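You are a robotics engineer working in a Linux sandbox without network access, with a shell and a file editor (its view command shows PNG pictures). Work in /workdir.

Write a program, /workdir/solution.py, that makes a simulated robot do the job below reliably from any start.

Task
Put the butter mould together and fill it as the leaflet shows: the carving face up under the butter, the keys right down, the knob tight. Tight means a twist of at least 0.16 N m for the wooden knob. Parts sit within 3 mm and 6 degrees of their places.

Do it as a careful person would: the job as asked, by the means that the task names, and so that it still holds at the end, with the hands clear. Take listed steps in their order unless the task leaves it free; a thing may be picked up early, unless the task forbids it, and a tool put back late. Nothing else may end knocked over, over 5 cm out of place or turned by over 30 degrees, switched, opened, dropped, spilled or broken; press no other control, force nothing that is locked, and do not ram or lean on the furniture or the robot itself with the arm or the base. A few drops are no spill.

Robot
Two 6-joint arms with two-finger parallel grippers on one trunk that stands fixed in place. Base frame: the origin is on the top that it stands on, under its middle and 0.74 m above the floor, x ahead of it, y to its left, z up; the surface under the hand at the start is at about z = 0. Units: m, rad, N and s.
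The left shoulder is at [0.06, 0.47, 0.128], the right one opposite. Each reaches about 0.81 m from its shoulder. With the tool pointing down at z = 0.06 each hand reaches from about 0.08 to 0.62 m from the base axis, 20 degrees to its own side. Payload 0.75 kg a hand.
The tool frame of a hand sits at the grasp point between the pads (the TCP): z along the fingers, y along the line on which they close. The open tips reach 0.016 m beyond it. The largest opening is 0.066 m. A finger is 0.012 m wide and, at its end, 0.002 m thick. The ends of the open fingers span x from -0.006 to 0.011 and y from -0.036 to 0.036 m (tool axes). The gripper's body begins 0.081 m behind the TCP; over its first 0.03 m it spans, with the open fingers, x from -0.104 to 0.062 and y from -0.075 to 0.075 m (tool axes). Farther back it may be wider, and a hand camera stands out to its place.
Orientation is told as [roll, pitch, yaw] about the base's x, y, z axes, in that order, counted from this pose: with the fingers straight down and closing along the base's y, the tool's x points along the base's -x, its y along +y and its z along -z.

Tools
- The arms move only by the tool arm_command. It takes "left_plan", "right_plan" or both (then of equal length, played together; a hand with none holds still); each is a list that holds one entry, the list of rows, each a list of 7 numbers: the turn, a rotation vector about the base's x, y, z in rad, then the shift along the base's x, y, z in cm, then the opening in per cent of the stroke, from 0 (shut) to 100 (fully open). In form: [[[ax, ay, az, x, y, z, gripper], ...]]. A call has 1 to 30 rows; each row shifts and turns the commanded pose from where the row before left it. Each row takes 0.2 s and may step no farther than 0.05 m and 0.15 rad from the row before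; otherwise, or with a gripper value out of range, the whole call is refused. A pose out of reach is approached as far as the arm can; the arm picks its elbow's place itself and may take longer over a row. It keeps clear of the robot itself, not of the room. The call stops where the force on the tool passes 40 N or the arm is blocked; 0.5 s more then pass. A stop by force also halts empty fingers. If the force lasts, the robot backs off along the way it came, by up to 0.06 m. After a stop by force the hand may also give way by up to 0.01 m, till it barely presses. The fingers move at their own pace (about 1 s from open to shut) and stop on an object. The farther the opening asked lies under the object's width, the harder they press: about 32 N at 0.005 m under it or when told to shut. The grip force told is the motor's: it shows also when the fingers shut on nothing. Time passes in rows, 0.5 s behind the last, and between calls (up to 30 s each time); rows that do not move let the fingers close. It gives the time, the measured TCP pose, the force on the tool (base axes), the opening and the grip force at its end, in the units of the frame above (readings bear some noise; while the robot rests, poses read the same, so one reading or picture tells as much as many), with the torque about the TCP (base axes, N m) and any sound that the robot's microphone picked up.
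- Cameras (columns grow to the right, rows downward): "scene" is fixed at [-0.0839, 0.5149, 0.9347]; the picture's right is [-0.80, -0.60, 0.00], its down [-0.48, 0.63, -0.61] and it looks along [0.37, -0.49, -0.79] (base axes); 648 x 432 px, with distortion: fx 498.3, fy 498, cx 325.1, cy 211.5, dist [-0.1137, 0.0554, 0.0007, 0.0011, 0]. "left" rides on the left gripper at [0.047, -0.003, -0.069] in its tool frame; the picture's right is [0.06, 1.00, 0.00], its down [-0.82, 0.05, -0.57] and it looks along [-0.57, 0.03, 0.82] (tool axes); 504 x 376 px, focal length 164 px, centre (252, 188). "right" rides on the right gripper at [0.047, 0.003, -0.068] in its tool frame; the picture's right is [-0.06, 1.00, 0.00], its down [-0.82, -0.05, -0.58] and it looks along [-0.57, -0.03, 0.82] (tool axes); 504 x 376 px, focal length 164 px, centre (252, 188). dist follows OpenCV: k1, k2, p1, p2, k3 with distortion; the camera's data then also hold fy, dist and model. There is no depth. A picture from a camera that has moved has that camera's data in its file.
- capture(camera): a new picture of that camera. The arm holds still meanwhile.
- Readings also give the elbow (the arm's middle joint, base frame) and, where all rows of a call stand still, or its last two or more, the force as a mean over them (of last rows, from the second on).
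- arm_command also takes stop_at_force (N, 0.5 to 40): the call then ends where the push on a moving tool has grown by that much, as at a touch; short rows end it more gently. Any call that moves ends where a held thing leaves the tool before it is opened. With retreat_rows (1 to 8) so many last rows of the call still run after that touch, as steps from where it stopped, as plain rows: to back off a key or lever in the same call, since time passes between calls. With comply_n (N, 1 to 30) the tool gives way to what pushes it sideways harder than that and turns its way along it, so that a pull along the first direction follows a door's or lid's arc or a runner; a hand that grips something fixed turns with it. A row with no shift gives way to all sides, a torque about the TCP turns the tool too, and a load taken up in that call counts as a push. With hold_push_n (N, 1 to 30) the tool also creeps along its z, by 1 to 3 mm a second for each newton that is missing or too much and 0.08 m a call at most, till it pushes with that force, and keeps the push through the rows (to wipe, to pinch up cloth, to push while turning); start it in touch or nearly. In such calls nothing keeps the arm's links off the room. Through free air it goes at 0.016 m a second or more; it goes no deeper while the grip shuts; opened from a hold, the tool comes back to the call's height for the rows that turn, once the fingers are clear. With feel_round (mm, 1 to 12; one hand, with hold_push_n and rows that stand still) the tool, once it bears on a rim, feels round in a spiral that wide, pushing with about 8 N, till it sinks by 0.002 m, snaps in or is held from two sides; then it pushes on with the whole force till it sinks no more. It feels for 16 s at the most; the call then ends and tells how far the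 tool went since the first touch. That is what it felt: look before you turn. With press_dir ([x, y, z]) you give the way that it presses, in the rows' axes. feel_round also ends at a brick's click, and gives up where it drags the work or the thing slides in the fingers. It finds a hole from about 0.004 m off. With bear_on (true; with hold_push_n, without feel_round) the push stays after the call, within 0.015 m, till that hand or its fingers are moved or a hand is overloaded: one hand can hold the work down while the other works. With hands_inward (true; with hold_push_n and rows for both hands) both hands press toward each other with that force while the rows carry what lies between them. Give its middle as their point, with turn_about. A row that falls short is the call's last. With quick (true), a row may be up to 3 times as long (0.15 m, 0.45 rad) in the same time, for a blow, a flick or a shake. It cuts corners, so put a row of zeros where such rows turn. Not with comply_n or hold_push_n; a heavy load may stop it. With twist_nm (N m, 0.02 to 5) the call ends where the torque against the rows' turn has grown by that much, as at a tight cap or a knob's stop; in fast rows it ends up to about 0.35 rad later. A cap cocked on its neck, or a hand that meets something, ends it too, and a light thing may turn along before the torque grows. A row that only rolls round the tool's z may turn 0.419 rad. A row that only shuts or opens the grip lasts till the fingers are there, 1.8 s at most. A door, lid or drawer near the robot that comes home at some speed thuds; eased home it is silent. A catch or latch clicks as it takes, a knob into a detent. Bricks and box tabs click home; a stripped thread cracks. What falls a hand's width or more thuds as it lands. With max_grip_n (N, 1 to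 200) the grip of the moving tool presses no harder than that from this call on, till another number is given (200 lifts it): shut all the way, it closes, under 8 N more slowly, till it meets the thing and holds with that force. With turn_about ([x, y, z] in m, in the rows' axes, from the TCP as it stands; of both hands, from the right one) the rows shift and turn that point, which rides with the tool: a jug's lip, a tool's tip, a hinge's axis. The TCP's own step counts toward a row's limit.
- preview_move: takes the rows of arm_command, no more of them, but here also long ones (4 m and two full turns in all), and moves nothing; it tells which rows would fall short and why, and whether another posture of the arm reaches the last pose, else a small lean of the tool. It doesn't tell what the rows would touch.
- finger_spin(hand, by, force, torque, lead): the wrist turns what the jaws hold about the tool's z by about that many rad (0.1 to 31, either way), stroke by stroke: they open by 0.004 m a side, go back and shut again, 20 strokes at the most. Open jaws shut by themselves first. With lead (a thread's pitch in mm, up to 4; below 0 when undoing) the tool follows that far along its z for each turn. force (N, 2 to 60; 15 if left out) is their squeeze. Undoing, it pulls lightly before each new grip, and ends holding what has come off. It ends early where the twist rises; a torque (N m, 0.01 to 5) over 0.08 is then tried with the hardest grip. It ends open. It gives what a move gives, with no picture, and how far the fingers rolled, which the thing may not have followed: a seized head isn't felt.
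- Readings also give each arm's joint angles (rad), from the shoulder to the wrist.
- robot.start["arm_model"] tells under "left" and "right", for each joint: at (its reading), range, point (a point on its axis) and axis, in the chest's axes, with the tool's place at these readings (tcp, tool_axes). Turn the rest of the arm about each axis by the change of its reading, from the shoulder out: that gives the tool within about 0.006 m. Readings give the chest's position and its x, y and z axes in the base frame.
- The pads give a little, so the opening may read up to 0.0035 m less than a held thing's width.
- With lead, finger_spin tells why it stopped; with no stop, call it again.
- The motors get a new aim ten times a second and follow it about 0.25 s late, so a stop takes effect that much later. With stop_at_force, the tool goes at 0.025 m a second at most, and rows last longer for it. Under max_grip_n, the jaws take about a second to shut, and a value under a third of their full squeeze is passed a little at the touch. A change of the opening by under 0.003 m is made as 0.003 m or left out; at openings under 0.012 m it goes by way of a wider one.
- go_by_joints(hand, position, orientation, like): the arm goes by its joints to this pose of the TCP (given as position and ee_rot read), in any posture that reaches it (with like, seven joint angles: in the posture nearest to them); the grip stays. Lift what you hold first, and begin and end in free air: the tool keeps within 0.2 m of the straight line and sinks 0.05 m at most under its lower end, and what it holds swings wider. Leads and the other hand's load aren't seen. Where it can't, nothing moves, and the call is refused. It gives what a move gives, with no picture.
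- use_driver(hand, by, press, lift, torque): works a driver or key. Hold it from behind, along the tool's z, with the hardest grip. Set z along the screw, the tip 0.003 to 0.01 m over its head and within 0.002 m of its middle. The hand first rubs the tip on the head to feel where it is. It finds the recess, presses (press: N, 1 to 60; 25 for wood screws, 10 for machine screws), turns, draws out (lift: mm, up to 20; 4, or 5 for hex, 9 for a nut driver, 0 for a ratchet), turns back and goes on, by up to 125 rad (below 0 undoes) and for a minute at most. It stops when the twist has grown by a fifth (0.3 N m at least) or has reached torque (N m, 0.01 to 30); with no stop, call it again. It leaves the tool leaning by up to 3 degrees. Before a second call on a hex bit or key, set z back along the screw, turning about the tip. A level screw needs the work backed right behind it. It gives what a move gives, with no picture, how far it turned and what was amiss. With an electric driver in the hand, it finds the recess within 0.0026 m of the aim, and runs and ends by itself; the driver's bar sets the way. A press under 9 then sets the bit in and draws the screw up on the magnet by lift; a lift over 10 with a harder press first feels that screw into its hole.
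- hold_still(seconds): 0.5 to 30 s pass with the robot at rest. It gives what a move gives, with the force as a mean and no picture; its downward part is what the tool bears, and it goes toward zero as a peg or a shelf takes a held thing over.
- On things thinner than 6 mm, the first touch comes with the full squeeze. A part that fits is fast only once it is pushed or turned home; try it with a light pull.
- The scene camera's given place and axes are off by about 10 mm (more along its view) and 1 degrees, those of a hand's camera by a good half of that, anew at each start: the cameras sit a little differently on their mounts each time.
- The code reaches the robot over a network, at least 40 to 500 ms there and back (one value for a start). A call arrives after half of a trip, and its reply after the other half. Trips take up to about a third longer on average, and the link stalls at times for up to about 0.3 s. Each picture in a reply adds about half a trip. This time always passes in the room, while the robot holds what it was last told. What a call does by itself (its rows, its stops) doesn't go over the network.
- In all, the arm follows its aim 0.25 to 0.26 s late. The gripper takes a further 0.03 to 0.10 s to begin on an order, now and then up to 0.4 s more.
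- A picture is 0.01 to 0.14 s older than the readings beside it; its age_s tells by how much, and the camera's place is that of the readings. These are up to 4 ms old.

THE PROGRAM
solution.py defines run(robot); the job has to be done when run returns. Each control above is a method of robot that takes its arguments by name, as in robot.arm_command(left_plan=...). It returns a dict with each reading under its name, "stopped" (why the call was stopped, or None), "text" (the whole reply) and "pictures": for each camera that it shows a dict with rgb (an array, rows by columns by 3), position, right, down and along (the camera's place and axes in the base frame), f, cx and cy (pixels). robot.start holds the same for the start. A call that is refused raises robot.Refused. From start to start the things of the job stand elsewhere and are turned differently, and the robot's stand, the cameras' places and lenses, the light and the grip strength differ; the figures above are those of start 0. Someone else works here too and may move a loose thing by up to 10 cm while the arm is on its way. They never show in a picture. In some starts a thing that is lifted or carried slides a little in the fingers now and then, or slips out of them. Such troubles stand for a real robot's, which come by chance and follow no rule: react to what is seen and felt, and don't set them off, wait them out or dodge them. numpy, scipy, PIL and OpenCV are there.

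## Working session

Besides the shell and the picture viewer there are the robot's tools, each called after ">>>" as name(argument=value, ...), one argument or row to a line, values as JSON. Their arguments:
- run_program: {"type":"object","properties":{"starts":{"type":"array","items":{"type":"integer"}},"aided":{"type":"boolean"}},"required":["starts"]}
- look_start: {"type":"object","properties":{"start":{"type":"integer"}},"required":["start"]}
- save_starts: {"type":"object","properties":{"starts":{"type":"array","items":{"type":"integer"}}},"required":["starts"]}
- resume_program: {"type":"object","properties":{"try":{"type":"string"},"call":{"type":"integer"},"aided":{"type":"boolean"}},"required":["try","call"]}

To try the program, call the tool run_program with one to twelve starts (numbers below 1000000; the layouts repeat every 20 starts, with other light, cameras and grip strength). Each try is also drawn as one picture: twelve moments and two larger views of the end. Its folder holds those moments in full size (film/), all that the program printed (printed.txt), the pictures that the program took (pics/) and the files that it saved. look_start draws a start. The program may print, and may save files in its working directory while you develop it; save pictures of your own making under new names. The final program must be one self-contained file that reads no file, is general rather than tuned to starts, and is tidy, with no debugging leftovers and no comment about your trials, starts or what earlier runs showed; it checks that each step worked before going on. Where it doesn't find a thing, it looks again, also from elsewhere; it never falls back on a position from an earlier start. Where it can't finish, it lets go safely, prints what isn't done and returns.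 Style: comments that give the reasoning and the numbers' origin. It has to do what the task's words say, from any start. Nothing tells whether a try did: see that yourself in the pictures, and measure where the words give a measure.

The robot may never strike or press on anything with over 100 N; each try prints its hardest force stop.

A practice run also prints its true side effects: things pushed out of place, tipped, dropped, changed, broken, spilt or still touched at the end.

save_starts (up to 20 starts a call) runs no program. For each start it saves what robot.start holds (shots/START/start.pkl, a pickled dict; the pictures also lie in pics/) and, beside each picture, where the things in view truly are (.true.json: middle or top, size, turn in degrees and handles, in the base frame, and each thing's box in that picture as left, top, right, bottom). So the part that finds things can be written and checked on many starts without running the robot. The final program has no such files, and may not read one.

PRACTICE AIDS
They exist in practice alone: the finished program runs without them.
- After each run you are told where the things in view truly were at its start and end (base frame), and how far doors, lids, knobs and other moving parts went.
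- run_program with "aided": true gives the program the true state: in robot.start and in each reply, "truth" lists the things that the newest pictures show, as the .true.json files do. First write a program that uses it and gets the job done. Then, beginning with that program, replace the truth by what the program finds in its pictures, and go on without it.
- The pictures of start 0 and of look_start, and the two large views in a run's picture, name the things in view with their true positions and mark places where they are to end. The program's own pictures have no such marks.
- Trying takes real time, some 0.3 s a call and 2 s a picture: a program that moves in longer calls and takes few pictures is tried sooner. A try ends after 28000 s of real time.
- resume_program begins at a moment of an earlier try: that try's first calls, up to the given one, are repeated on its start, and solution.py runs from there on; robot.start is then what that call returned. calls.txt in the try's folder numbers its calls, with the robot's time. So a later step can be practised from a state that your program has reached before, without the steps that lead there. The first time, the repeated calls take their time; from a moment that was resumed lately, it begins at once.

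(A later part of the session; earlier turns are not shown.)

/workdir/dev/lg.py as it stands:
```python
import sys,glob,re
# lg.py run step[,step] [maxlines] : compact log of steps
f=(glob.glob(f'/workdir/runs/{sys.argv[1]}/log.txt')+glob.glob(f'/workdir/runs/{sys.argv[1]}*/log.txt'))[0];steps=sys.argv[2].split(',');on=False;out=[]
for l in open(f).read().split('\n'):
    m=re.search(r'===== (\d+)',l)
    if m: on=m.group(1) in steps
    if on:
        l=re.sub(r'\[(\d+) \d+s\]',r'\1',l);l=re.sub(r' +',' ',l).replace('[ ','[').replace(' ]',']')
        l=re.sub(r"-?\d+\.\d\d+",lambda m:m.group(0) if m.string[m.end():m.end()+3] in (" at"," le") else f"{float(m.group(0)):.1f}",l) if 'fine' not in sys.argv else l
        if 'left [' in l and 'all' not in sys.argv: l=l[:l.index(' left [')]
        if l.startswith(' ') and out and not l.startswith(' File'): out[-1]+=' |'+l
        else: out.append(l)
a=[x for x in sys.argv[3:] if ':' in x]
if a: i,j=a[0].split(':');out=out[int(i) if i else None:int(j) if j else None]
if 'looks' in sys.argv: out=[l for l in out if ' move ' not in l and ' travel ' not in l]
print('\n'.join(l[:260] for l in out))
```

View /workdir/runs/029_start8/film.png

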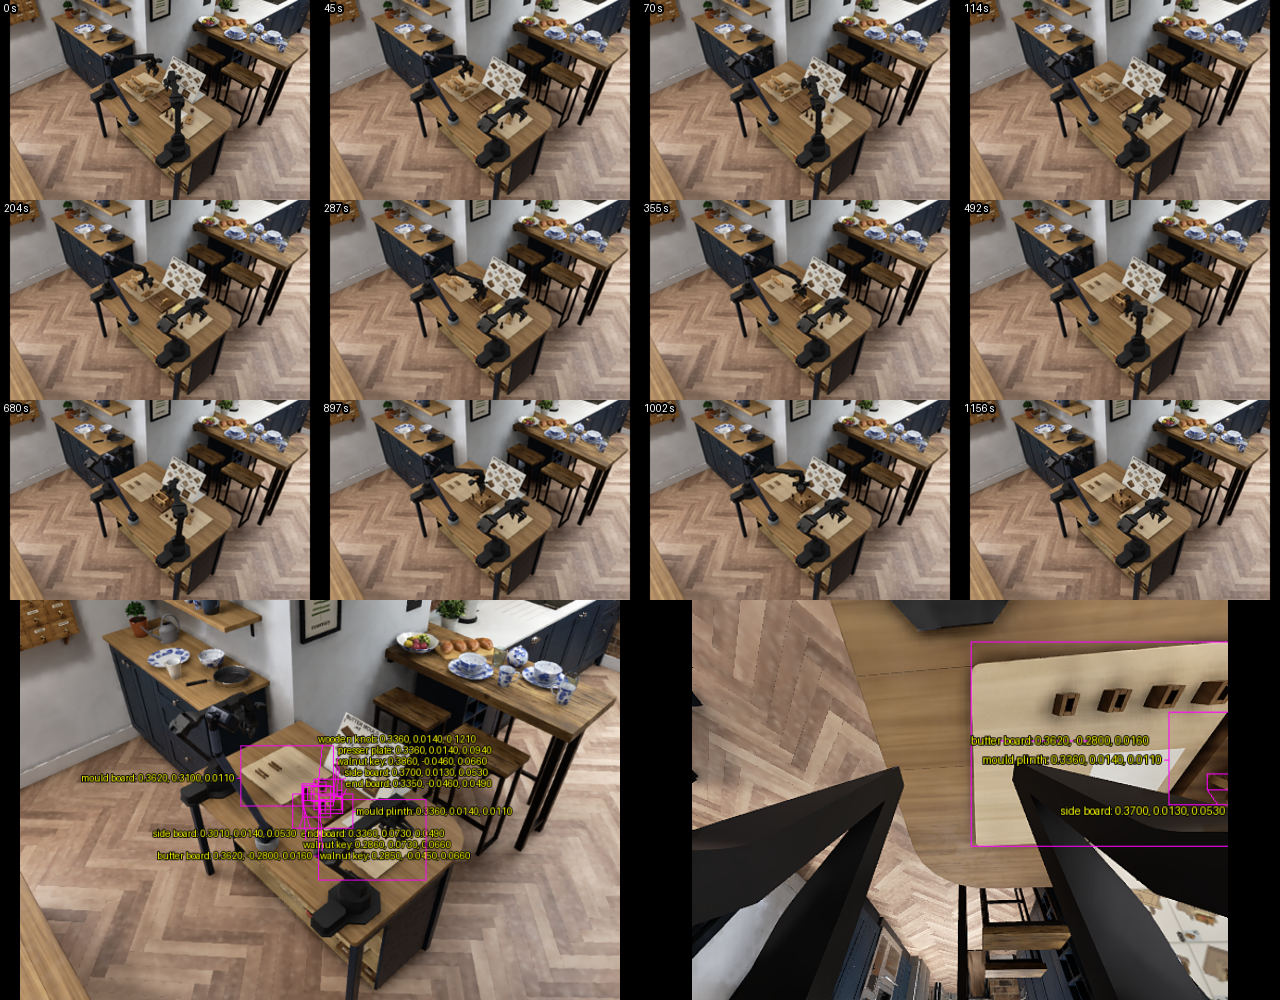

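```bash
cd /workdir && python3 dev/lg.py 029_start8 4,5 0:110
```

```text
118 ===== 4 front side board
118 plan left side board 3.5 3.1 z [0. -0.6 -0.8] x [-0. -0.8 0.6]
118 plan left side board 3.6 0.0 z [0. -0.6 -0.8] x [-0. -0.8 0.6]
118 plan left side board 3.5 3.1 z [0. -0.6 -0.8] x [-0. -0.8 0.6]
120 travel l off [-0.8 -1.0 -0.9] [-0.3 -0.1 -0.0] q2 2.2 F [-1.0, 1.6, 1.5] tw 0.0 w 30.0
121 look#47 0.77 | side board 0.81 at [-72.8 365.8 -11.9] [-0.0 -0. 0.0]
122 move l off [0.2 -1.3 -0.8] [-0.6 -0.2 0.1] q2 2.3 F [-0.1, -1.0, 3.6] tw 0.0 w 30.0
123 look#48 0.76 | side board 0.81 at [-72.5 365.9 -12.] [-0.1 0.0 0.2]
124 move l off [0.6 -2.5 -0.6] [-0.3 -0.1 0.0] q2 2.3 F [-0.1, -1.9, 4.6] tw -0.0 w 30.0
125 grip 0 -> 0.0 33.2
126 move l off [-0.7 -1.0 -2.1] [0.1 0.5 0.1] q2 2.3 F [0.0, -1.1, -7.5] tw 0.0 w 11.5
127 true side [0.3, 0.4, 0.1] -90.0 0;
127 look#49 0.80 | load 0.82 at [-72.7 366.1 19.0] [1.0 -0.3 0.2] tips [-0.5 -27.5 45.2] [-38.7 -0.2 -0.1]
129 travel l off [1.4 -0.2 0.4] [-0.1 -0.2 0.2] q2 1.4 F [-6.1, 4.6, 0.7] tw 0.0 w 11.5
130 true side [0.4, 0.0, 0.1] 94.0 1;
130 look#50 0.69 | load 0.71 at [81.5 5.2 30.9] [1.2 -0.2 4.0] tips [-0.3 -27.7 44.5] [-39.5 -0.1 0.1] | e 0.78 at [-0.2 1.6 -0.1 0.1 -0.3 0.1] | e 0.56 at [-0.4 0.2 0.0 -0.7 -1.1 1.1]
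131 move l off [1.6 -0.2 0.7] [-0.0 -0.4 0.2] q2 1.4 F [1.5, -1.8, 2.4] tw 0.1 w 11.5
132 true side [0.4, 0.0, 0.1] 94.0 1;
132 look#51 0.67 | load 0.70 at [80.2 1.9 8.5] [-0.2 -0.5 4.2] tips [-0.2 -27.8 44.4] [-39.5 -0.1 0.1] | e 0.76 at [-0.3 1.0 -0.0 0.2 -0.3 0.3] | e 0.57 at [-0.3 0.2 0.0 -0.5 -1.3 0.8]
133 move l off [1.1 -0.9 2.6] [-0.4 -0.5 0.1] q2 1.5 F [1.3, -0.5, 6.9] tw 0.1 w 11.5
134 true side [0.4, 0.0, 0.1] 94.0 0;
134 look#52 0.64 | load 0.72 at [79.8 1.9 -0.6] [0.0 -0.5 3.9] tips [-0.3 -28.1 44.0] [-40.4 -0.3 0.3] | e 0.77 at [-0.3 0.7 -0.0 -0.1 -0.3 0.4] | e 0.49 at [-0.4 0.2 0.0 -0.5 -1.1 0.6]
135 move l off [1.9 -0.5 -0.2] [-0.3 -0.5 0.] q2 1.5 F [5.1, -2.2, 4.7] tw 0.1 w 11.5
136 move l off [0.8 -0.2 0.2] [0.1 -0.4 0.2] q2 1.5 F [8.7, -7.4, -2.5] tw 0.1 w 11.5
137 true side [0.4, 0.0, 0.1] 94.0 1;
137 look#53 0.63 | load 0.72 at [67.8 1.3 -0.0] [0.1 -0.3 3.9] tips [-0.2 -29.0 43.5] [-40.5 -0.7 0.2] | e 0.77 at [-0.2 0.6 0.0 0.0 -0.3 0.4] | e 0.45 at [-0. 0.2 0.0 -0.5 -0.2 0.7]
137 entered [0. 0. 0.]
138 move l off [-0.7 0.3 -0.3] [0.1 0.1 0.3] q2 1.5 F [9.7, -8.8, -2.7] tw 0.0 w 11.5
139 true side [0.4, 0.0, 0.1] 94.0 0;
139 look#54 0.65 | load 0.71 at [60.1 1.5 0.3] [0.2 0.0 3.7] tips [-0.1 -29.0 43.5] [-40.5 -0.7 0.2] | e 0.79 at [-0.2 0.7 0.1 0.1 -0.3 0.5] | e 0.48 at [-0. 0.2 0.0 -1.0 -0.2 0.7]
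139 entered [0. 0. 0.]
140 move l off [1.9 0.7 -0.0] [0.1 -0.2 0.4] q2 1.5 F [7.6, -8.3, -0.4] tw 0.1 w 11.5
141 true side [0.4, 0.0, 0.1] 90.0 1;
141 look#55 0.65 | load 0.74 at [52.8 1.1 0.1] [-0.1 -0.3 0.5] tips [-0.1 -29.0 43.5] [-40.5 -0.7 0.2] | e 0.76 at [0.0 0.7 0.1 0.1 -0.3 0.5] | e 0.47 at [0.1 0.2 0.0 -0.8 -0.2 0.3]
142 move l off [0.8 -0.0 -0.2] [-0.1 -0.2 0.4] q2 1.6 F [8.8, -7.6, -3.2] tw 0.1 w 11.5
143 true end [0.3, -0.0, 0.0] -90.0 1; side [0.4, 0.0, 0.1] 90.0 1;
143 look#56 0.68 | load 0.78 at [41.6 0.4 1.0] [0.4 -0.3 0.4] tips [-0.1 -29.0 43.0] [-41.1 -0.6 0.1] | e 0.77 at [-0.3 0.5 0.1 1.0 -0.1 0.1] | e 0.50 at [-0.2 0.2 0.0 -0.4 -0.2 -0.3]
144 move l off [1.4 0.1 1.1] [-0.1 -0.5 -0.0] q2 1.6 F [8.3, -6.2, -2.6] tw 0.1 w 11.5
145 true side [0.4, 0.0, 0.1] 90.0 1;
145 look#57 0.67 | load 0.71 at [34.5 -0.3 1.1] [-0.1 -0.6 0.1] tips [-0.1 -29.0 43.0] [-41.1 -0.6 0.1] | e 0.77 at [-0.3 0.6 0.1 1.8 -0.6 0.1] | e 0.47 at [-0. 0.0 -0. 0.3 0.1 -0.0]
146 grip 0.0 -> 0.0 0.2
147 move l off [-1.2 0.5 -0.5] [0.3 -0.1 -0.1] q2 1.7 F [5.4, -6.5, -2.9] tw -0.1 w 21.5
148 travel l off [-0.6 -0.3 -0.7] [0.0 0.1 0.1] q2 0.9 F [-7.3, 13.1, -4.3] tw -0.0 w 66.0
149 look#58 0.72 | s 0.69 at [0.3 -0.2 0.1 0.2 0.1 0.4] | e 0.77 at [-0.5 0.2 -0.0 0.5 0.0 -0.0] | e 0.72 at [-0.8 0.1 0.0 -0.2 0.3 -0.5] | c 0.51 at [-0.5 -0.6 -0.1 0.2 -0.6 0.0]
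149 ===== 5 back side board
149 plan left side board 3.6 0.0 z [0. -0.6 -0.8] x [-0. -0.8 0.6]
149 plan left side board 3.6 0.0 z [0. -0.6 -0.8] x [-0. -0.8 0.6]
151 travel l off [0.5 0.8 -0.9] [0.4 -0.4 0.2] q2 2.2 F [-1.3, -1.0, 2.4] tw 0.0 w 30.0
152 look#59 0.84 | side board 0.82 at [12.5 365.2 -11.5] [-0.0 0.0 -0.0]
153 move l off [1.1 0.8 -0.5] [0.4 -0.4 -0.1] q2 2.3 F [1.1, 1.4, 3.9] tw 0.0 w 30.0
154 look#60 0.85 | side board 0.77 at [12.6 365.0 -11.7] [-0.2 0.0 -0.1]
155 move l off [0.6 0.9 0.4] [0.2 -0.5 -0.2] q2 2.3 F [0.0, 1.0, 2.2] tw 0.0 w 30.0
156 grip 0 -> 0.0 32.6
157 move l off [-1.2 0.7 -1.3] [0.4 0.3 -0.1] q2 2.3 F [-0.4, -0.5, -7.5] tw -0.0 w 11.5
158 true side [0.3, 0.4, 0.1] -90.0 1;
158 look#61 0.82 | load 0.79 at [11.9 365.3 21.9] [0.1 0.2 -0.3] tips [-0.3 -29.4 44.9] [-39.8 -0.3 -0.2]
159 travel l off [-0.2 -0.5 1.4] [-0.2 -0.4 -0.2] q2 1.9 F [-2.6, 4.7, 0.4] tw 0.1 w 11.5
160 true side [0.3, 0.0, 0.1] -94.0 0;
160 look#62 0.68 | load 0.79 at [-83.4 2.1 29.8] [-0.6 -0.2 -4.3] tips [-0.3 -29.6 45.1] [-38.9 -0.3 0.1] | e 0.76 at [-0.2 0.8 -0.2 0.0 -0.2 -0.6] | e 0.51 at [-0.1 0.3 0.0 -1.0 0.5 -1.1]
161 move l off [-0.9 -0.7 0.1] [-0.2 -0.2 -0.0] q2 1.9 F [0.9, -1.8, 2.5] tw -0.1 w 11.5
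162 true side [0.3, 0.0, 0.1] -94.0 0;
162 look#63 0.66 | load 0.81 at [-82.6 2.0 8.0] [-0.4 -0.3 -3.9] tips [-0.3 -29.6 45.1] [-38.9 -0.3 0.1] | e 0.78 at [-0.4 0.7 -0.2 0.2 -0.2 -0.4] | e 0.40 at [-0.3 0.2 0.0 -0.6 -0.3 -1.2]
163 move l off [-0.2 -1.3 3.1] [-0.5 -0.2 0.2] q2 1.9 F [0.5, 0.6, 8.6] tw 0.0 w 11.5
164 true side [0.3, 0.0, 0.1] -94.0 0;
164 look#64 0.78 | load 0.82 at [-82.3 0.6 -0.8] [-0.6 -0.3 -3.7] tips [-0.3 -29.6 45.1] [-38.9 -0.3 0.1] | e 0.80 at [-0.2 0.6 -0.1 0.3 -0.2 -0.4] | e 0.42 at [-0.2 0.2 0.0 -0.4 -0.3 -1.0]
165 move l off [-1.9 -0.4 0.7] [-0.1 -0.2 -0.3] q2 1.9 F [1.0, -1.4, 2.2] tw 0.1 w 11.5
166 move l off [-2.6 1.4 -0.3] [-0.1 0.0 -0.4] q2 1.9 F [-5.4, 6.3, 0.4] tw -0.0 w 11.5
167 true side [0.3, 0.0, 0.1] -94.0 0;
167 look#65 0.74 | load 0.82 at [-73.6 3.2 -0.8] [-1.2 0.1 -4.2] tips [-0.2 -29.7 45.1] [-38.6 -0.7 -0.] | e 0.74 at [-0.0 0.4 -0.2 -0.0 -0.4 -0.3] | e 0.19 at [0.0 0.1 0.0 -0.3 0.1 -0.4]
168 move l off [1.4 1.5 -0.7] [0.2 0.0 0.4] q2 1.9 F [1.8, 1.5, -0.7] tw -0.1 w 11.5
169 move l off [-4.6 0.4 -0.5] [0.2 0.1 -0.1] q2 1.8 F [-6.1, 6.4, 1.2] tw -0.0 w 11.5
170 true side [0.3, 0.0, 0.1] -94.0 0;
170 look#66 0.73 | load 0.82 at [-75.0 -0.4 -0.4] [-0.7 0. -3.7] tips [-0.1 -29.6 44.8] [-37.7 -0.6 -0.1] | e 0.78 at [-0.3 0.7 -0.3 -0.1 -0.4 -0.3] | e 0.20 at [-0.1 0.2 0.0 -0.4 0.0 -1.0]
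171 move l off [-1.9 1.0 -0.1] [-0.0 0.2 -0.1] q2 1.9 F [5.9, -7.7, -3.0] tw -0.0 w 11.5
172 move l off [-2.4 0.7 -0.4] [0.1 -0.1 -0.2] q2 1.8 F [-6.1, 7.4, -0.6] tw -0.1 w 11.5
173 true side [0.3, 0.0, 0.1] -94.0 0;
173 look#67 0.76 | load 0.82 at [-72.6 1.6 0.2] [0.0 -0.1 -4.0] tips [-0.1 -29.6 44.8] [-37.7 -0.6 -0.1] | e 0.77 at [-0.2 0.7 -0.3 0.1 -0.4 -0.1] | e 0.40 at [-0.1 0.2 0.0 -1.3 0.1 -0.7]
174 move l off [0.0 1.5 -0.1] [-0.1 -0.4 -0.2] q2 1.9 F [5.7, -8.0, -2.6] tw 0.1 w 11.5
175 move l off [-2.0 1.0 -0.2] [0.1 0.1 -0.2] q2 1.8 F [-5.7, 7.1, -1.3] tw -0.1 w 11.5
176 look#68 0.73 | load 0.81 at [-70.3 2.2 -0.8] [-0.8 -0.0 -4.6] tips [-0.1 -29.7 44.7] [-36.9 -0.7 0.1] | e 0.73 at [-0.3 0.7 -0.3 -0.0 -0.3 -0.4] | e 0.42 at [0.1 0.1 0.0 -1.0 0.5 -0.6]
176 entered [0. -0. 0.]
177 move l off [-2.8 1.4 -0.4] [-0.0 -0.1 -0.2] q2 1.8 F [-4.6, 7.9, -0.3] tw -0.1 w 11.5
178 true side [0.3, 0.0, 0.1] -94.0 1;
178 look#69 0.76 | load 0.81 at [-66.1 2.0 -0.0] [0.0 -0.1 -3.5] tips [-0.1 -29.7 44.7] [-36.9 -0.7 0.1] | e 0.78 at [-0.2 0.6 -0.3 -0.0 -0.3 -0.3] | e 0.32 at [-0.1 0.3 0.0 -1.2 0.2 -0.9]
179 move l off [0.2 0.2 -1.] [0.1 -0.1 -0.1] q2 1.8 F [6.0, -8.3, -3.5] tw 0.0 w 11.5
180 move l off [-3.0 1.3 -0.9] [0.1 0.1 -0.2] q2 1.8 F [-5.3, 7.0, -0.7] tw -0.0 w 11.5
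181 look#70 0.74 | load 0.82 at [-65.9 1.4 -0.1] [-0.0 0.1 -3.7] tips [-0.1 -29.7 44.7] [-36.9 -0.7 0.1] | e 0.76 at [-0.2 0.7 -0.3 -0.1 -0.2 -0.3] | e 0.32 at [0. 0.1 0.0 -0.8 0.2 -0.3]
182 move l off [-1.4 -0.2 -0.9] [0.3 -0.1 0.1] q2 1.8 F [6.0, -8.2, -3.2] tw -0.1 w 11.5
183 move l off [-7.4 -0.4 -1.1] [0.3 0.8 0.2] q2 1.8 F [-9.3, 10.2, 1.7] tw -0.2 w 11.5
184 look#71 0.77 | load 0.83 at [-71.3 -0.6 -0.4] [-0.8 0.8 -1.7] tips [-0.1 -30.0 44.6] [-36.0 -0.4 -1.2] | e 0.79 at [0. 0.8 -0.2 -0.1 -0.4 0.0] | e 0.35 at [0.2 -0.0 -0. 0.2 0.3 0.1]
185 move l off [0.9 0.9 -0.7] [0.2 -0.3 -0.1] q2 1.8 F [2.0, -0.7, -5.7] tw -0.0 w 11.5
186 move l off [-3.9 0.5 -1.3] [0.2 0.1 -0.1] q2 1.8 F [-5.8, 7.8, -0.9] tw -0.0 w 11.5
187 look#72 0.72 | load 0.83 at [-66.4 0.5 0.2] [-0.3 0.1 -3.8] tips [0. -30.1 44.2] [-35.3 -0.5 -0.9] | e 0.78 at [-0.2 0.6 -0.3 0.2 -0.2 -0.1] | e 0.48 at [0. 0.1 0.0 -0.5 0.1 -0.3]
188 move l off [1.9 0.3 -1.0] [0.0 -0.4 0.1] q2 1.8 F [6.6, -7.5, -2.9] tw 0.0 w 11.5
189 move l off [-3.2 0.3 -1.4] [-0.1 0.1 0.0] q2 1.8 F [-6.4, 7.5, -0.8] tw -0.1 w 11.5
190 true side [0.3, 0.0, 0.1] -94.0 0;
190 look#73 0.69 | load 0.83 at [-65.4 0.3 0.1] [-0.4 0.2 -3.7] tips [0.1 -30.1 44.2] [-34.9 -0.6 -0.5] | e 0.75 at [-0.0 0.8 -0.3 0.5 -0.1 0.3] | e 0.35 at [-0. 0.0 0.0 -0.2 0.1 -0.1]
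191 move l off [0.5 0.4 -1.0] [-0.0 -0.1 0.1] q2 1.8 F [6.2, -7.5, -3.6] tw -0.0 w 11.5
192 move l off [-2.9 1.0 -1.2] [-0. -0.0 -0.0] q2 1.8 F [-5.5, 7.4, -0.4] tw -0.0 w 11.5
193 look#74 0.76 | load 0.83 at [-64.1 0.9 0.4] [-0.0 -0.1 -4.0] tips [0.1 -30.0 44.1] [-35.0 -0.8 -0.2] | e 0.74 at [0.1 0.7 -0.4 0.2 -0.1 0.2] | e 0.35 at [0. 0.1 0.0 -0.8 0.2 -0.3]
194 move l off [-1.1 0.6 -0.7] [0.2 -0.3 -0.1] q2 1.8 F [5.5, -8.9, -3.0] tw 0.0 w 11.5
195 move l off [-2.0 1.1 -1.0] [0.2 -0.1 -0.2] q2 1.8 F [-5.6, 6.8, -0.8] tw 0.0 w 11.5
196 look#75 0.76 | load 0.83 at [-64.6 -0.5 1.0] [-0.1 0.1 -3.0] tips [0.1 -30.0 44.1] [-35.0 -0.8 -0.2] | e 0.76 at [0.0 -0.4 -0.1 -0.2 -0.1 0.9] | e 0.29 at [0. -0.1 0. -0.2 -0.0 0.4]
196 entered [0. -0. 0.]
197 move l off [-1.7 0.3 -0.5] [0.1 -0.0 0.1] q2 1.8 F [-4.3, 6.1, -0.5] tw -0.1 w 11.5
198 true side [0.3, 0.0, 0.1] -91.0 0;
198 look#76 0.74 | load 0.79 at [-53.1 0.4 0.3] [0.3 -0.5 -0.5] tips [0.1 -30.0 44.1] [-35.0 -0.8 -0.2] | e 0.72 at [-0.2 0.5 -0.3 0.5 -0.2 0.2] | e 0.53 at [-0.1 0.1 0.0 -0.3 0.1 0.2]
199 move l off [-3.4 0.1 -0.8] [0.4 0.0 0.0] q2 1.7 F [-7.0, 10.3, -0.3] tw -0.1 w 11.5
200 true end [0.3, 0.1, 0.0] -89.0 2; side [0.3, 0.0, 0.1] -90.0 0;
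200 look#77 0.68 | load 0.82 at [-46.3 0.4 1.0] [0.6 0.2 0.2] tips [0.2 -29.9 43.9] [-34.9 -0.6 0.0] | e 0.40 at [-0.7 0.3 -0.1 -0.7 0.6 1.5] | e 0.56 at [-0.2 0.4 0.0 -0.0 -0.7 -0.2]
```

```bash
cd /workdir && grep -h -A3 STOPPED runs/029_start4/log.txt | cut -c1-260 | head; grep -h -i "sound" runs/029_start*/log.txt | cut -c1-200 | head; tail -5 runs/029_start4/calls.txt | cut -c1-300; python3 dev/lg.py 029_start3 4 -22: | cut -c1-215
```

```text
[76 200s] STOPPED arm_command stopped in row 8 (left hand): the held thing left the tool; the commanded pose is now the measured one
[76 200s] Traceback (most recent call last):
  File "solution.py", line 1407, in run
    note('=====', i, name); t = time.process_time(); step()
72 193.5 s arm_command
73 193.7 s capture
74 196.2 s arm_command
75 197.8 s arm_command
76 200.5 s arm_command
145 true side [0.4, 0.0, 0.1] 95.0 0;
145 look#56 0.72 | load 0.80 at [69.8 0.8 -1.1] [0.0 -0.5 4.1] tips [0.3 -27.6 42.8] [-44.8 0.1 1.0] | e 0.84 at [-0.2 1.0 0.0 0.2 -0.0 0.1] | e 0.00 at [-0. -0. -0. 0. 0. -0.]
145 entered [-0. -0. -0.]
146 move l off [-1.1 -0.8 0.3] [0.0 0.1 -0.0] q2 1.6 F [7.1, -6.8, -3.9] tw -0.0 w 11.5
147 true side [0.4, 0.0, 0.1] 94.0 0;
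147 look#57 0.71 | load 0.81 at [60.5 0.7 -0.9] [0.1 0.2 3.4] tips [0.2 -27.6 42.8] [-44.8 0.1 1.0] | e 0.83 at [-0.1 1.5 0.0 0.1 -0.5 1.3] | e 0.01 at [-0. -0.0 -0. 0.1 0.0 -0.1]
147 entered [-0. -0. -0.]
148 move l off [-1.1 -0.3 0.2] [-0.1 -0.2 -0.1] q2 1.6 F [7.2, -8.2, -4.3] tw 0.1 w 11.5
149 true end [0.3, 0.1, 0.0] -89.0 2; side [0.4, 0.0, 0.1] 90.0 0; carved [0.3, 0.0, 0.0] 91.0 0;
149 look#58 0.72 | load 0.85 at [50.9 0.8 -1.3] [-0.1 -0.1 0.1] tips [0.4 -27.5 43.1] [-44.8 0.1 0.8] | e 0.78 at [0.0 1.1 0.1 -1.8 -0.5 1.0] | e 0.18 at [-0.4 -0.2 0. 0.2 -0.3 -0.7]
150 move l off [0.3 0.5 -0.2] [0.1 -0.3 0.3] q2 1.6 F [8.1, -8.4, -3.0] tw 0.1 w 11.5
151 true side [0.4, 0.0, 0.1] 90.0 0;
151 look#59 0.70 | load 0.83 at [44.6 2.0 -0.9] [0.0 -0.3 0.3] tips [0.4 -27.5 43.1] [-44.8 0.1 0.8] | e 0.81 at [-0.1 1.8 0.1 -1.6 -0.5 1.2] | e 0.00 at [-0. -0. -0. 0. 0. -0.]
152 move l off [0.3 0.6 -0.9] [0.2 -0.5 0.1] q2 1.6 F [7.8, -8.3, -3.2] tw 0.1 w 11.5
153 true mould [0.3, 0.0, 0.0] -89.0 0; end [0.3, -0.0, 0.0] -89.0 1; side [0.4, 0.0, 0.1] 90.0 1;
153 look#60 0.69 | load 0.84 at [35.8 2.4 -0.7] [0.2 -0.6 0.1] tips [0.4 -27.5 43.1] [-44.8 0.1 0.8] | e 0.81 at [-0.1 2.5 0.1 -1.0 -0.4 1.3] | e 0.00 at [0. 0. 0. -0. -0. 0.]
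154 move l off [0.9 -0.0 -0.3] [-0.0 -0.1 0.1] q2 1.6 F [4.5, -2.8, -1.9] tw 0.1 w 11.5
155 look#61 0.70 | load 0.84 at [33.8 1.3 -0.5] [-0.0 -0.1 0.1] tips [0.3 -27.5 43.1] [-44.8 0.1 0.8] | e 0.82 at [0.0 2.1 0.1 -0.5 -1.1 0.8] | e 0.00 at [-0. -0. -0. 0. 0. -0.]
156 grip 0.0 -> 0.0 0.0
157 move l off [-0.9 -2.1 1.6] [-0.2 -0.5 -0.3] q2 1.7 F [5.6, -7.2, -2.1] tw -0.1 w 21.5
158 travel l off [-1.5 0.7 0.1] [-0.1 0.1 0.1] q2 0.8 F [-7.0, 14.7, -5.5] tw -0.1 w 66.0
159 look#62 0.67 | s 0.78 at [-0.1 0.1 0.0 0.1 -0.3 0.3] | e 0.78 at [-0.2 -0.2 -0.0 -0.5 -0.1 0.3] | e 0.79 at [-0.3 0.4 -0.1 -0.2 -0.5 0.4] | c 0.68 at [-1.1 0.4 -0.0 -0.6 -0.9 0.8]
```

```bash
cd /workdir && mkdir -p old && cp -r dev old/dev_029 && python3 dev/lg.py 029_start8 13 -32: | cut -c1-200
```

```text
461 move l off [-0.5 -0.2 0.0] [-0.1 -0.1 0.1] q2 0.9 F [-1.9, 4.6, 0.1] tw -0.1 w 34.3
462 move l off [-0.5 0.1 0.2] [0.0 -0.2 0.1] q2 0.9 F [-4.1, 6.8, -0.2] tw -0.0 w 34.3
463 move l off [-0.2 -0.7 0.3] [-0.3 -0.2 0.2] q2 0.9 F [-5.0, 8.3, 0.3] tw -0.1 w 34.3
464 move l off [-0.3 -0.6 0.2] [-0.1 -0.2 0.2] q2 0.9 F [0.0, -0.8, 2.7] tw -0.1 w 34.3
465 move l off [-0.7 -0.1 0.3] [-0.1 -0.0 -0.0] q2 0.9 F [-7.2, 12.7, -5.3] tw -0.1 w 34.3
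466 move l off [-0.4 -0.5 0.1] [-0.1 -0.2 0.0] q2 0.9 F [0.9, -1.6, 3.5] tw -0.1 w 34.3
467 move l off [-0.5 -0.4 -0.1] [-0.2 -0.2 0.0] q2 0.9 F [-0.4, 0.8, 2.2] tw -0.1 w 34.3
468 move l off [-0.4 -0.5 -0.2] [-0.2 -0.1 -0.0] q2 0.9 F [1.8, -2.6, 6.6] tw -0.0 w 34.3
469 move l off [-0.5 -0.1 -0.1] [-0.1 -0.2 0.1] q2 0.9 F [-1.0, 4.4, 0.8] tw -0.0 w 34.3
470 move l off [-0.1 -0.2 -0.1] [-0.2 -0.4 0.0] q2 0.9 F [-2.6, 4.4, 1.1] tw -0.0 w 34.3
471 move l off [-0.5 -0.0 -0.0] [-0.2 -0.2 0.0] q2 0.9 F [-2.9, 4.8, 0.3] tw -0.1 w 34.3
472 grip 0.1 -> 0.1 0.1
474 move l off [-0.9 -1.8 -3.1] [-0.0 0.0 -0.3] q2 0.9 F [3.2, -5.8, 3.6] tw 0.0 w 52.2
475 true wooden [0.3, 0.0, 0.1] -135.0 0;
475 look#159 0.67 | s 0.81 at [0.5 -0.1 0.0 -0.1 0.8 -0.3] | s 0.82 at [-0.3 0.3 -0.1 0.3 -1.0 -0.3] | k 0.47 at [-0. 0.0 0. -0.2 -0.1 -0.0] | k 0.55 at [0.0 -0. -0. -0.1 0.1 0.1] | k 0.49 at [0.3 -0.
476 move l off [-1.6 0.5 -4.1] [0.5 0.2 -0.3] q2 0.9 F [9.5, -15.1, 3.1] tw -0.0 w 52.2
477 grip 0 -> 0.0 32.6
478 move l off [-0.1 1.0 -2.7] [0.1 0.0 -0.1] q2 0.9 F [-4.3, 6.5, -0.6] tw -0.0 w 34.5
479 move l off [-0.2 0.7 -1.8] [0.1 0.1 0.2] q2 0.9 F [-1.8, 4.6, -0.1] tw -0.1 w 34.5
480 move l off [-0.0 1.0 -0.8] [0.1 0.1 0.0] q2 0.9 F [-5.4, 10.5, -5.3] tw -0.0 w 34.5
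481 move l off [1.0 -0.7 -1.0] [-0.2 -0.3 0.1] q2 0.9 F [1.2, -1.4, 0.9] tw -0.1 w 34.5
482 move l off [0.0 0.6 -1.0] [0.0 -0.1 -0.0] q2 0.9 F [-2.2, 3.6, -2.9] tw -0.1 w 34.5
483 move l off [0.1 -0.1 -0.9] [-0.1 -0.1 0.1] q2 0.9 F [-2.3, 6.1, -2.2] tw -0.0 w 34.5
484 move l off [0.5 0.7 -0.7] [0.1 -0.1 0.4] q2 0.9 F [-6.0, 11.1, -4.1] tw -0.1 w 34.5
485 move l off [1.5 -0.5 -0.8] [-0.2 -0.3 1.1] q2 0.9 F [5.4, -5.9, 3.2] tw -0.2 w 34.5
486 move l off [1.4 -0.3 -0.9] [-0.2 -0.4 0.7] q2 0.9 F [1.0, 0.6, -1.5] tw -0.3 w 34.5
487 move l off [1.4 -0.3 -0.9] [-0.1 -0.4 1.2] q2 0.9 F [5.3, -7.9, 3.8] tw -0.3 w 34.5
488 move l off [1.2 -0.0 -0.9] [-0.1 -0.1 0.9] q2 0.9 F [3.2, -4.5, 0.8] tw -0.3 w 34.5
489 grip 0.1 -> 0.1 0.0
490 move l off [-0.6 0.5 -1.6] [0.0 -0.1 -0.1] q2 0.8 F [-6.5, 12.2, -4.4] tw 0.1 w 52.5
491 true wooden [0.3, 0.0, 0.1] 131.0 0;
491 look#160 0.72 | s 0.66 at [0.4 -0.2 0.0 0. 0.8 -0.1] | s 0.68 at [-0.9 0.1 0.1 0.6 -0.1 -0.4] | k 0.00 at [0. 0. 0. -0. 0. -0.] | k 0.58 at [-0.2 0.0 -0. 0.1 -0.0 -0.6] | k 0.35 at [0. -0.2 0.0 0.
```

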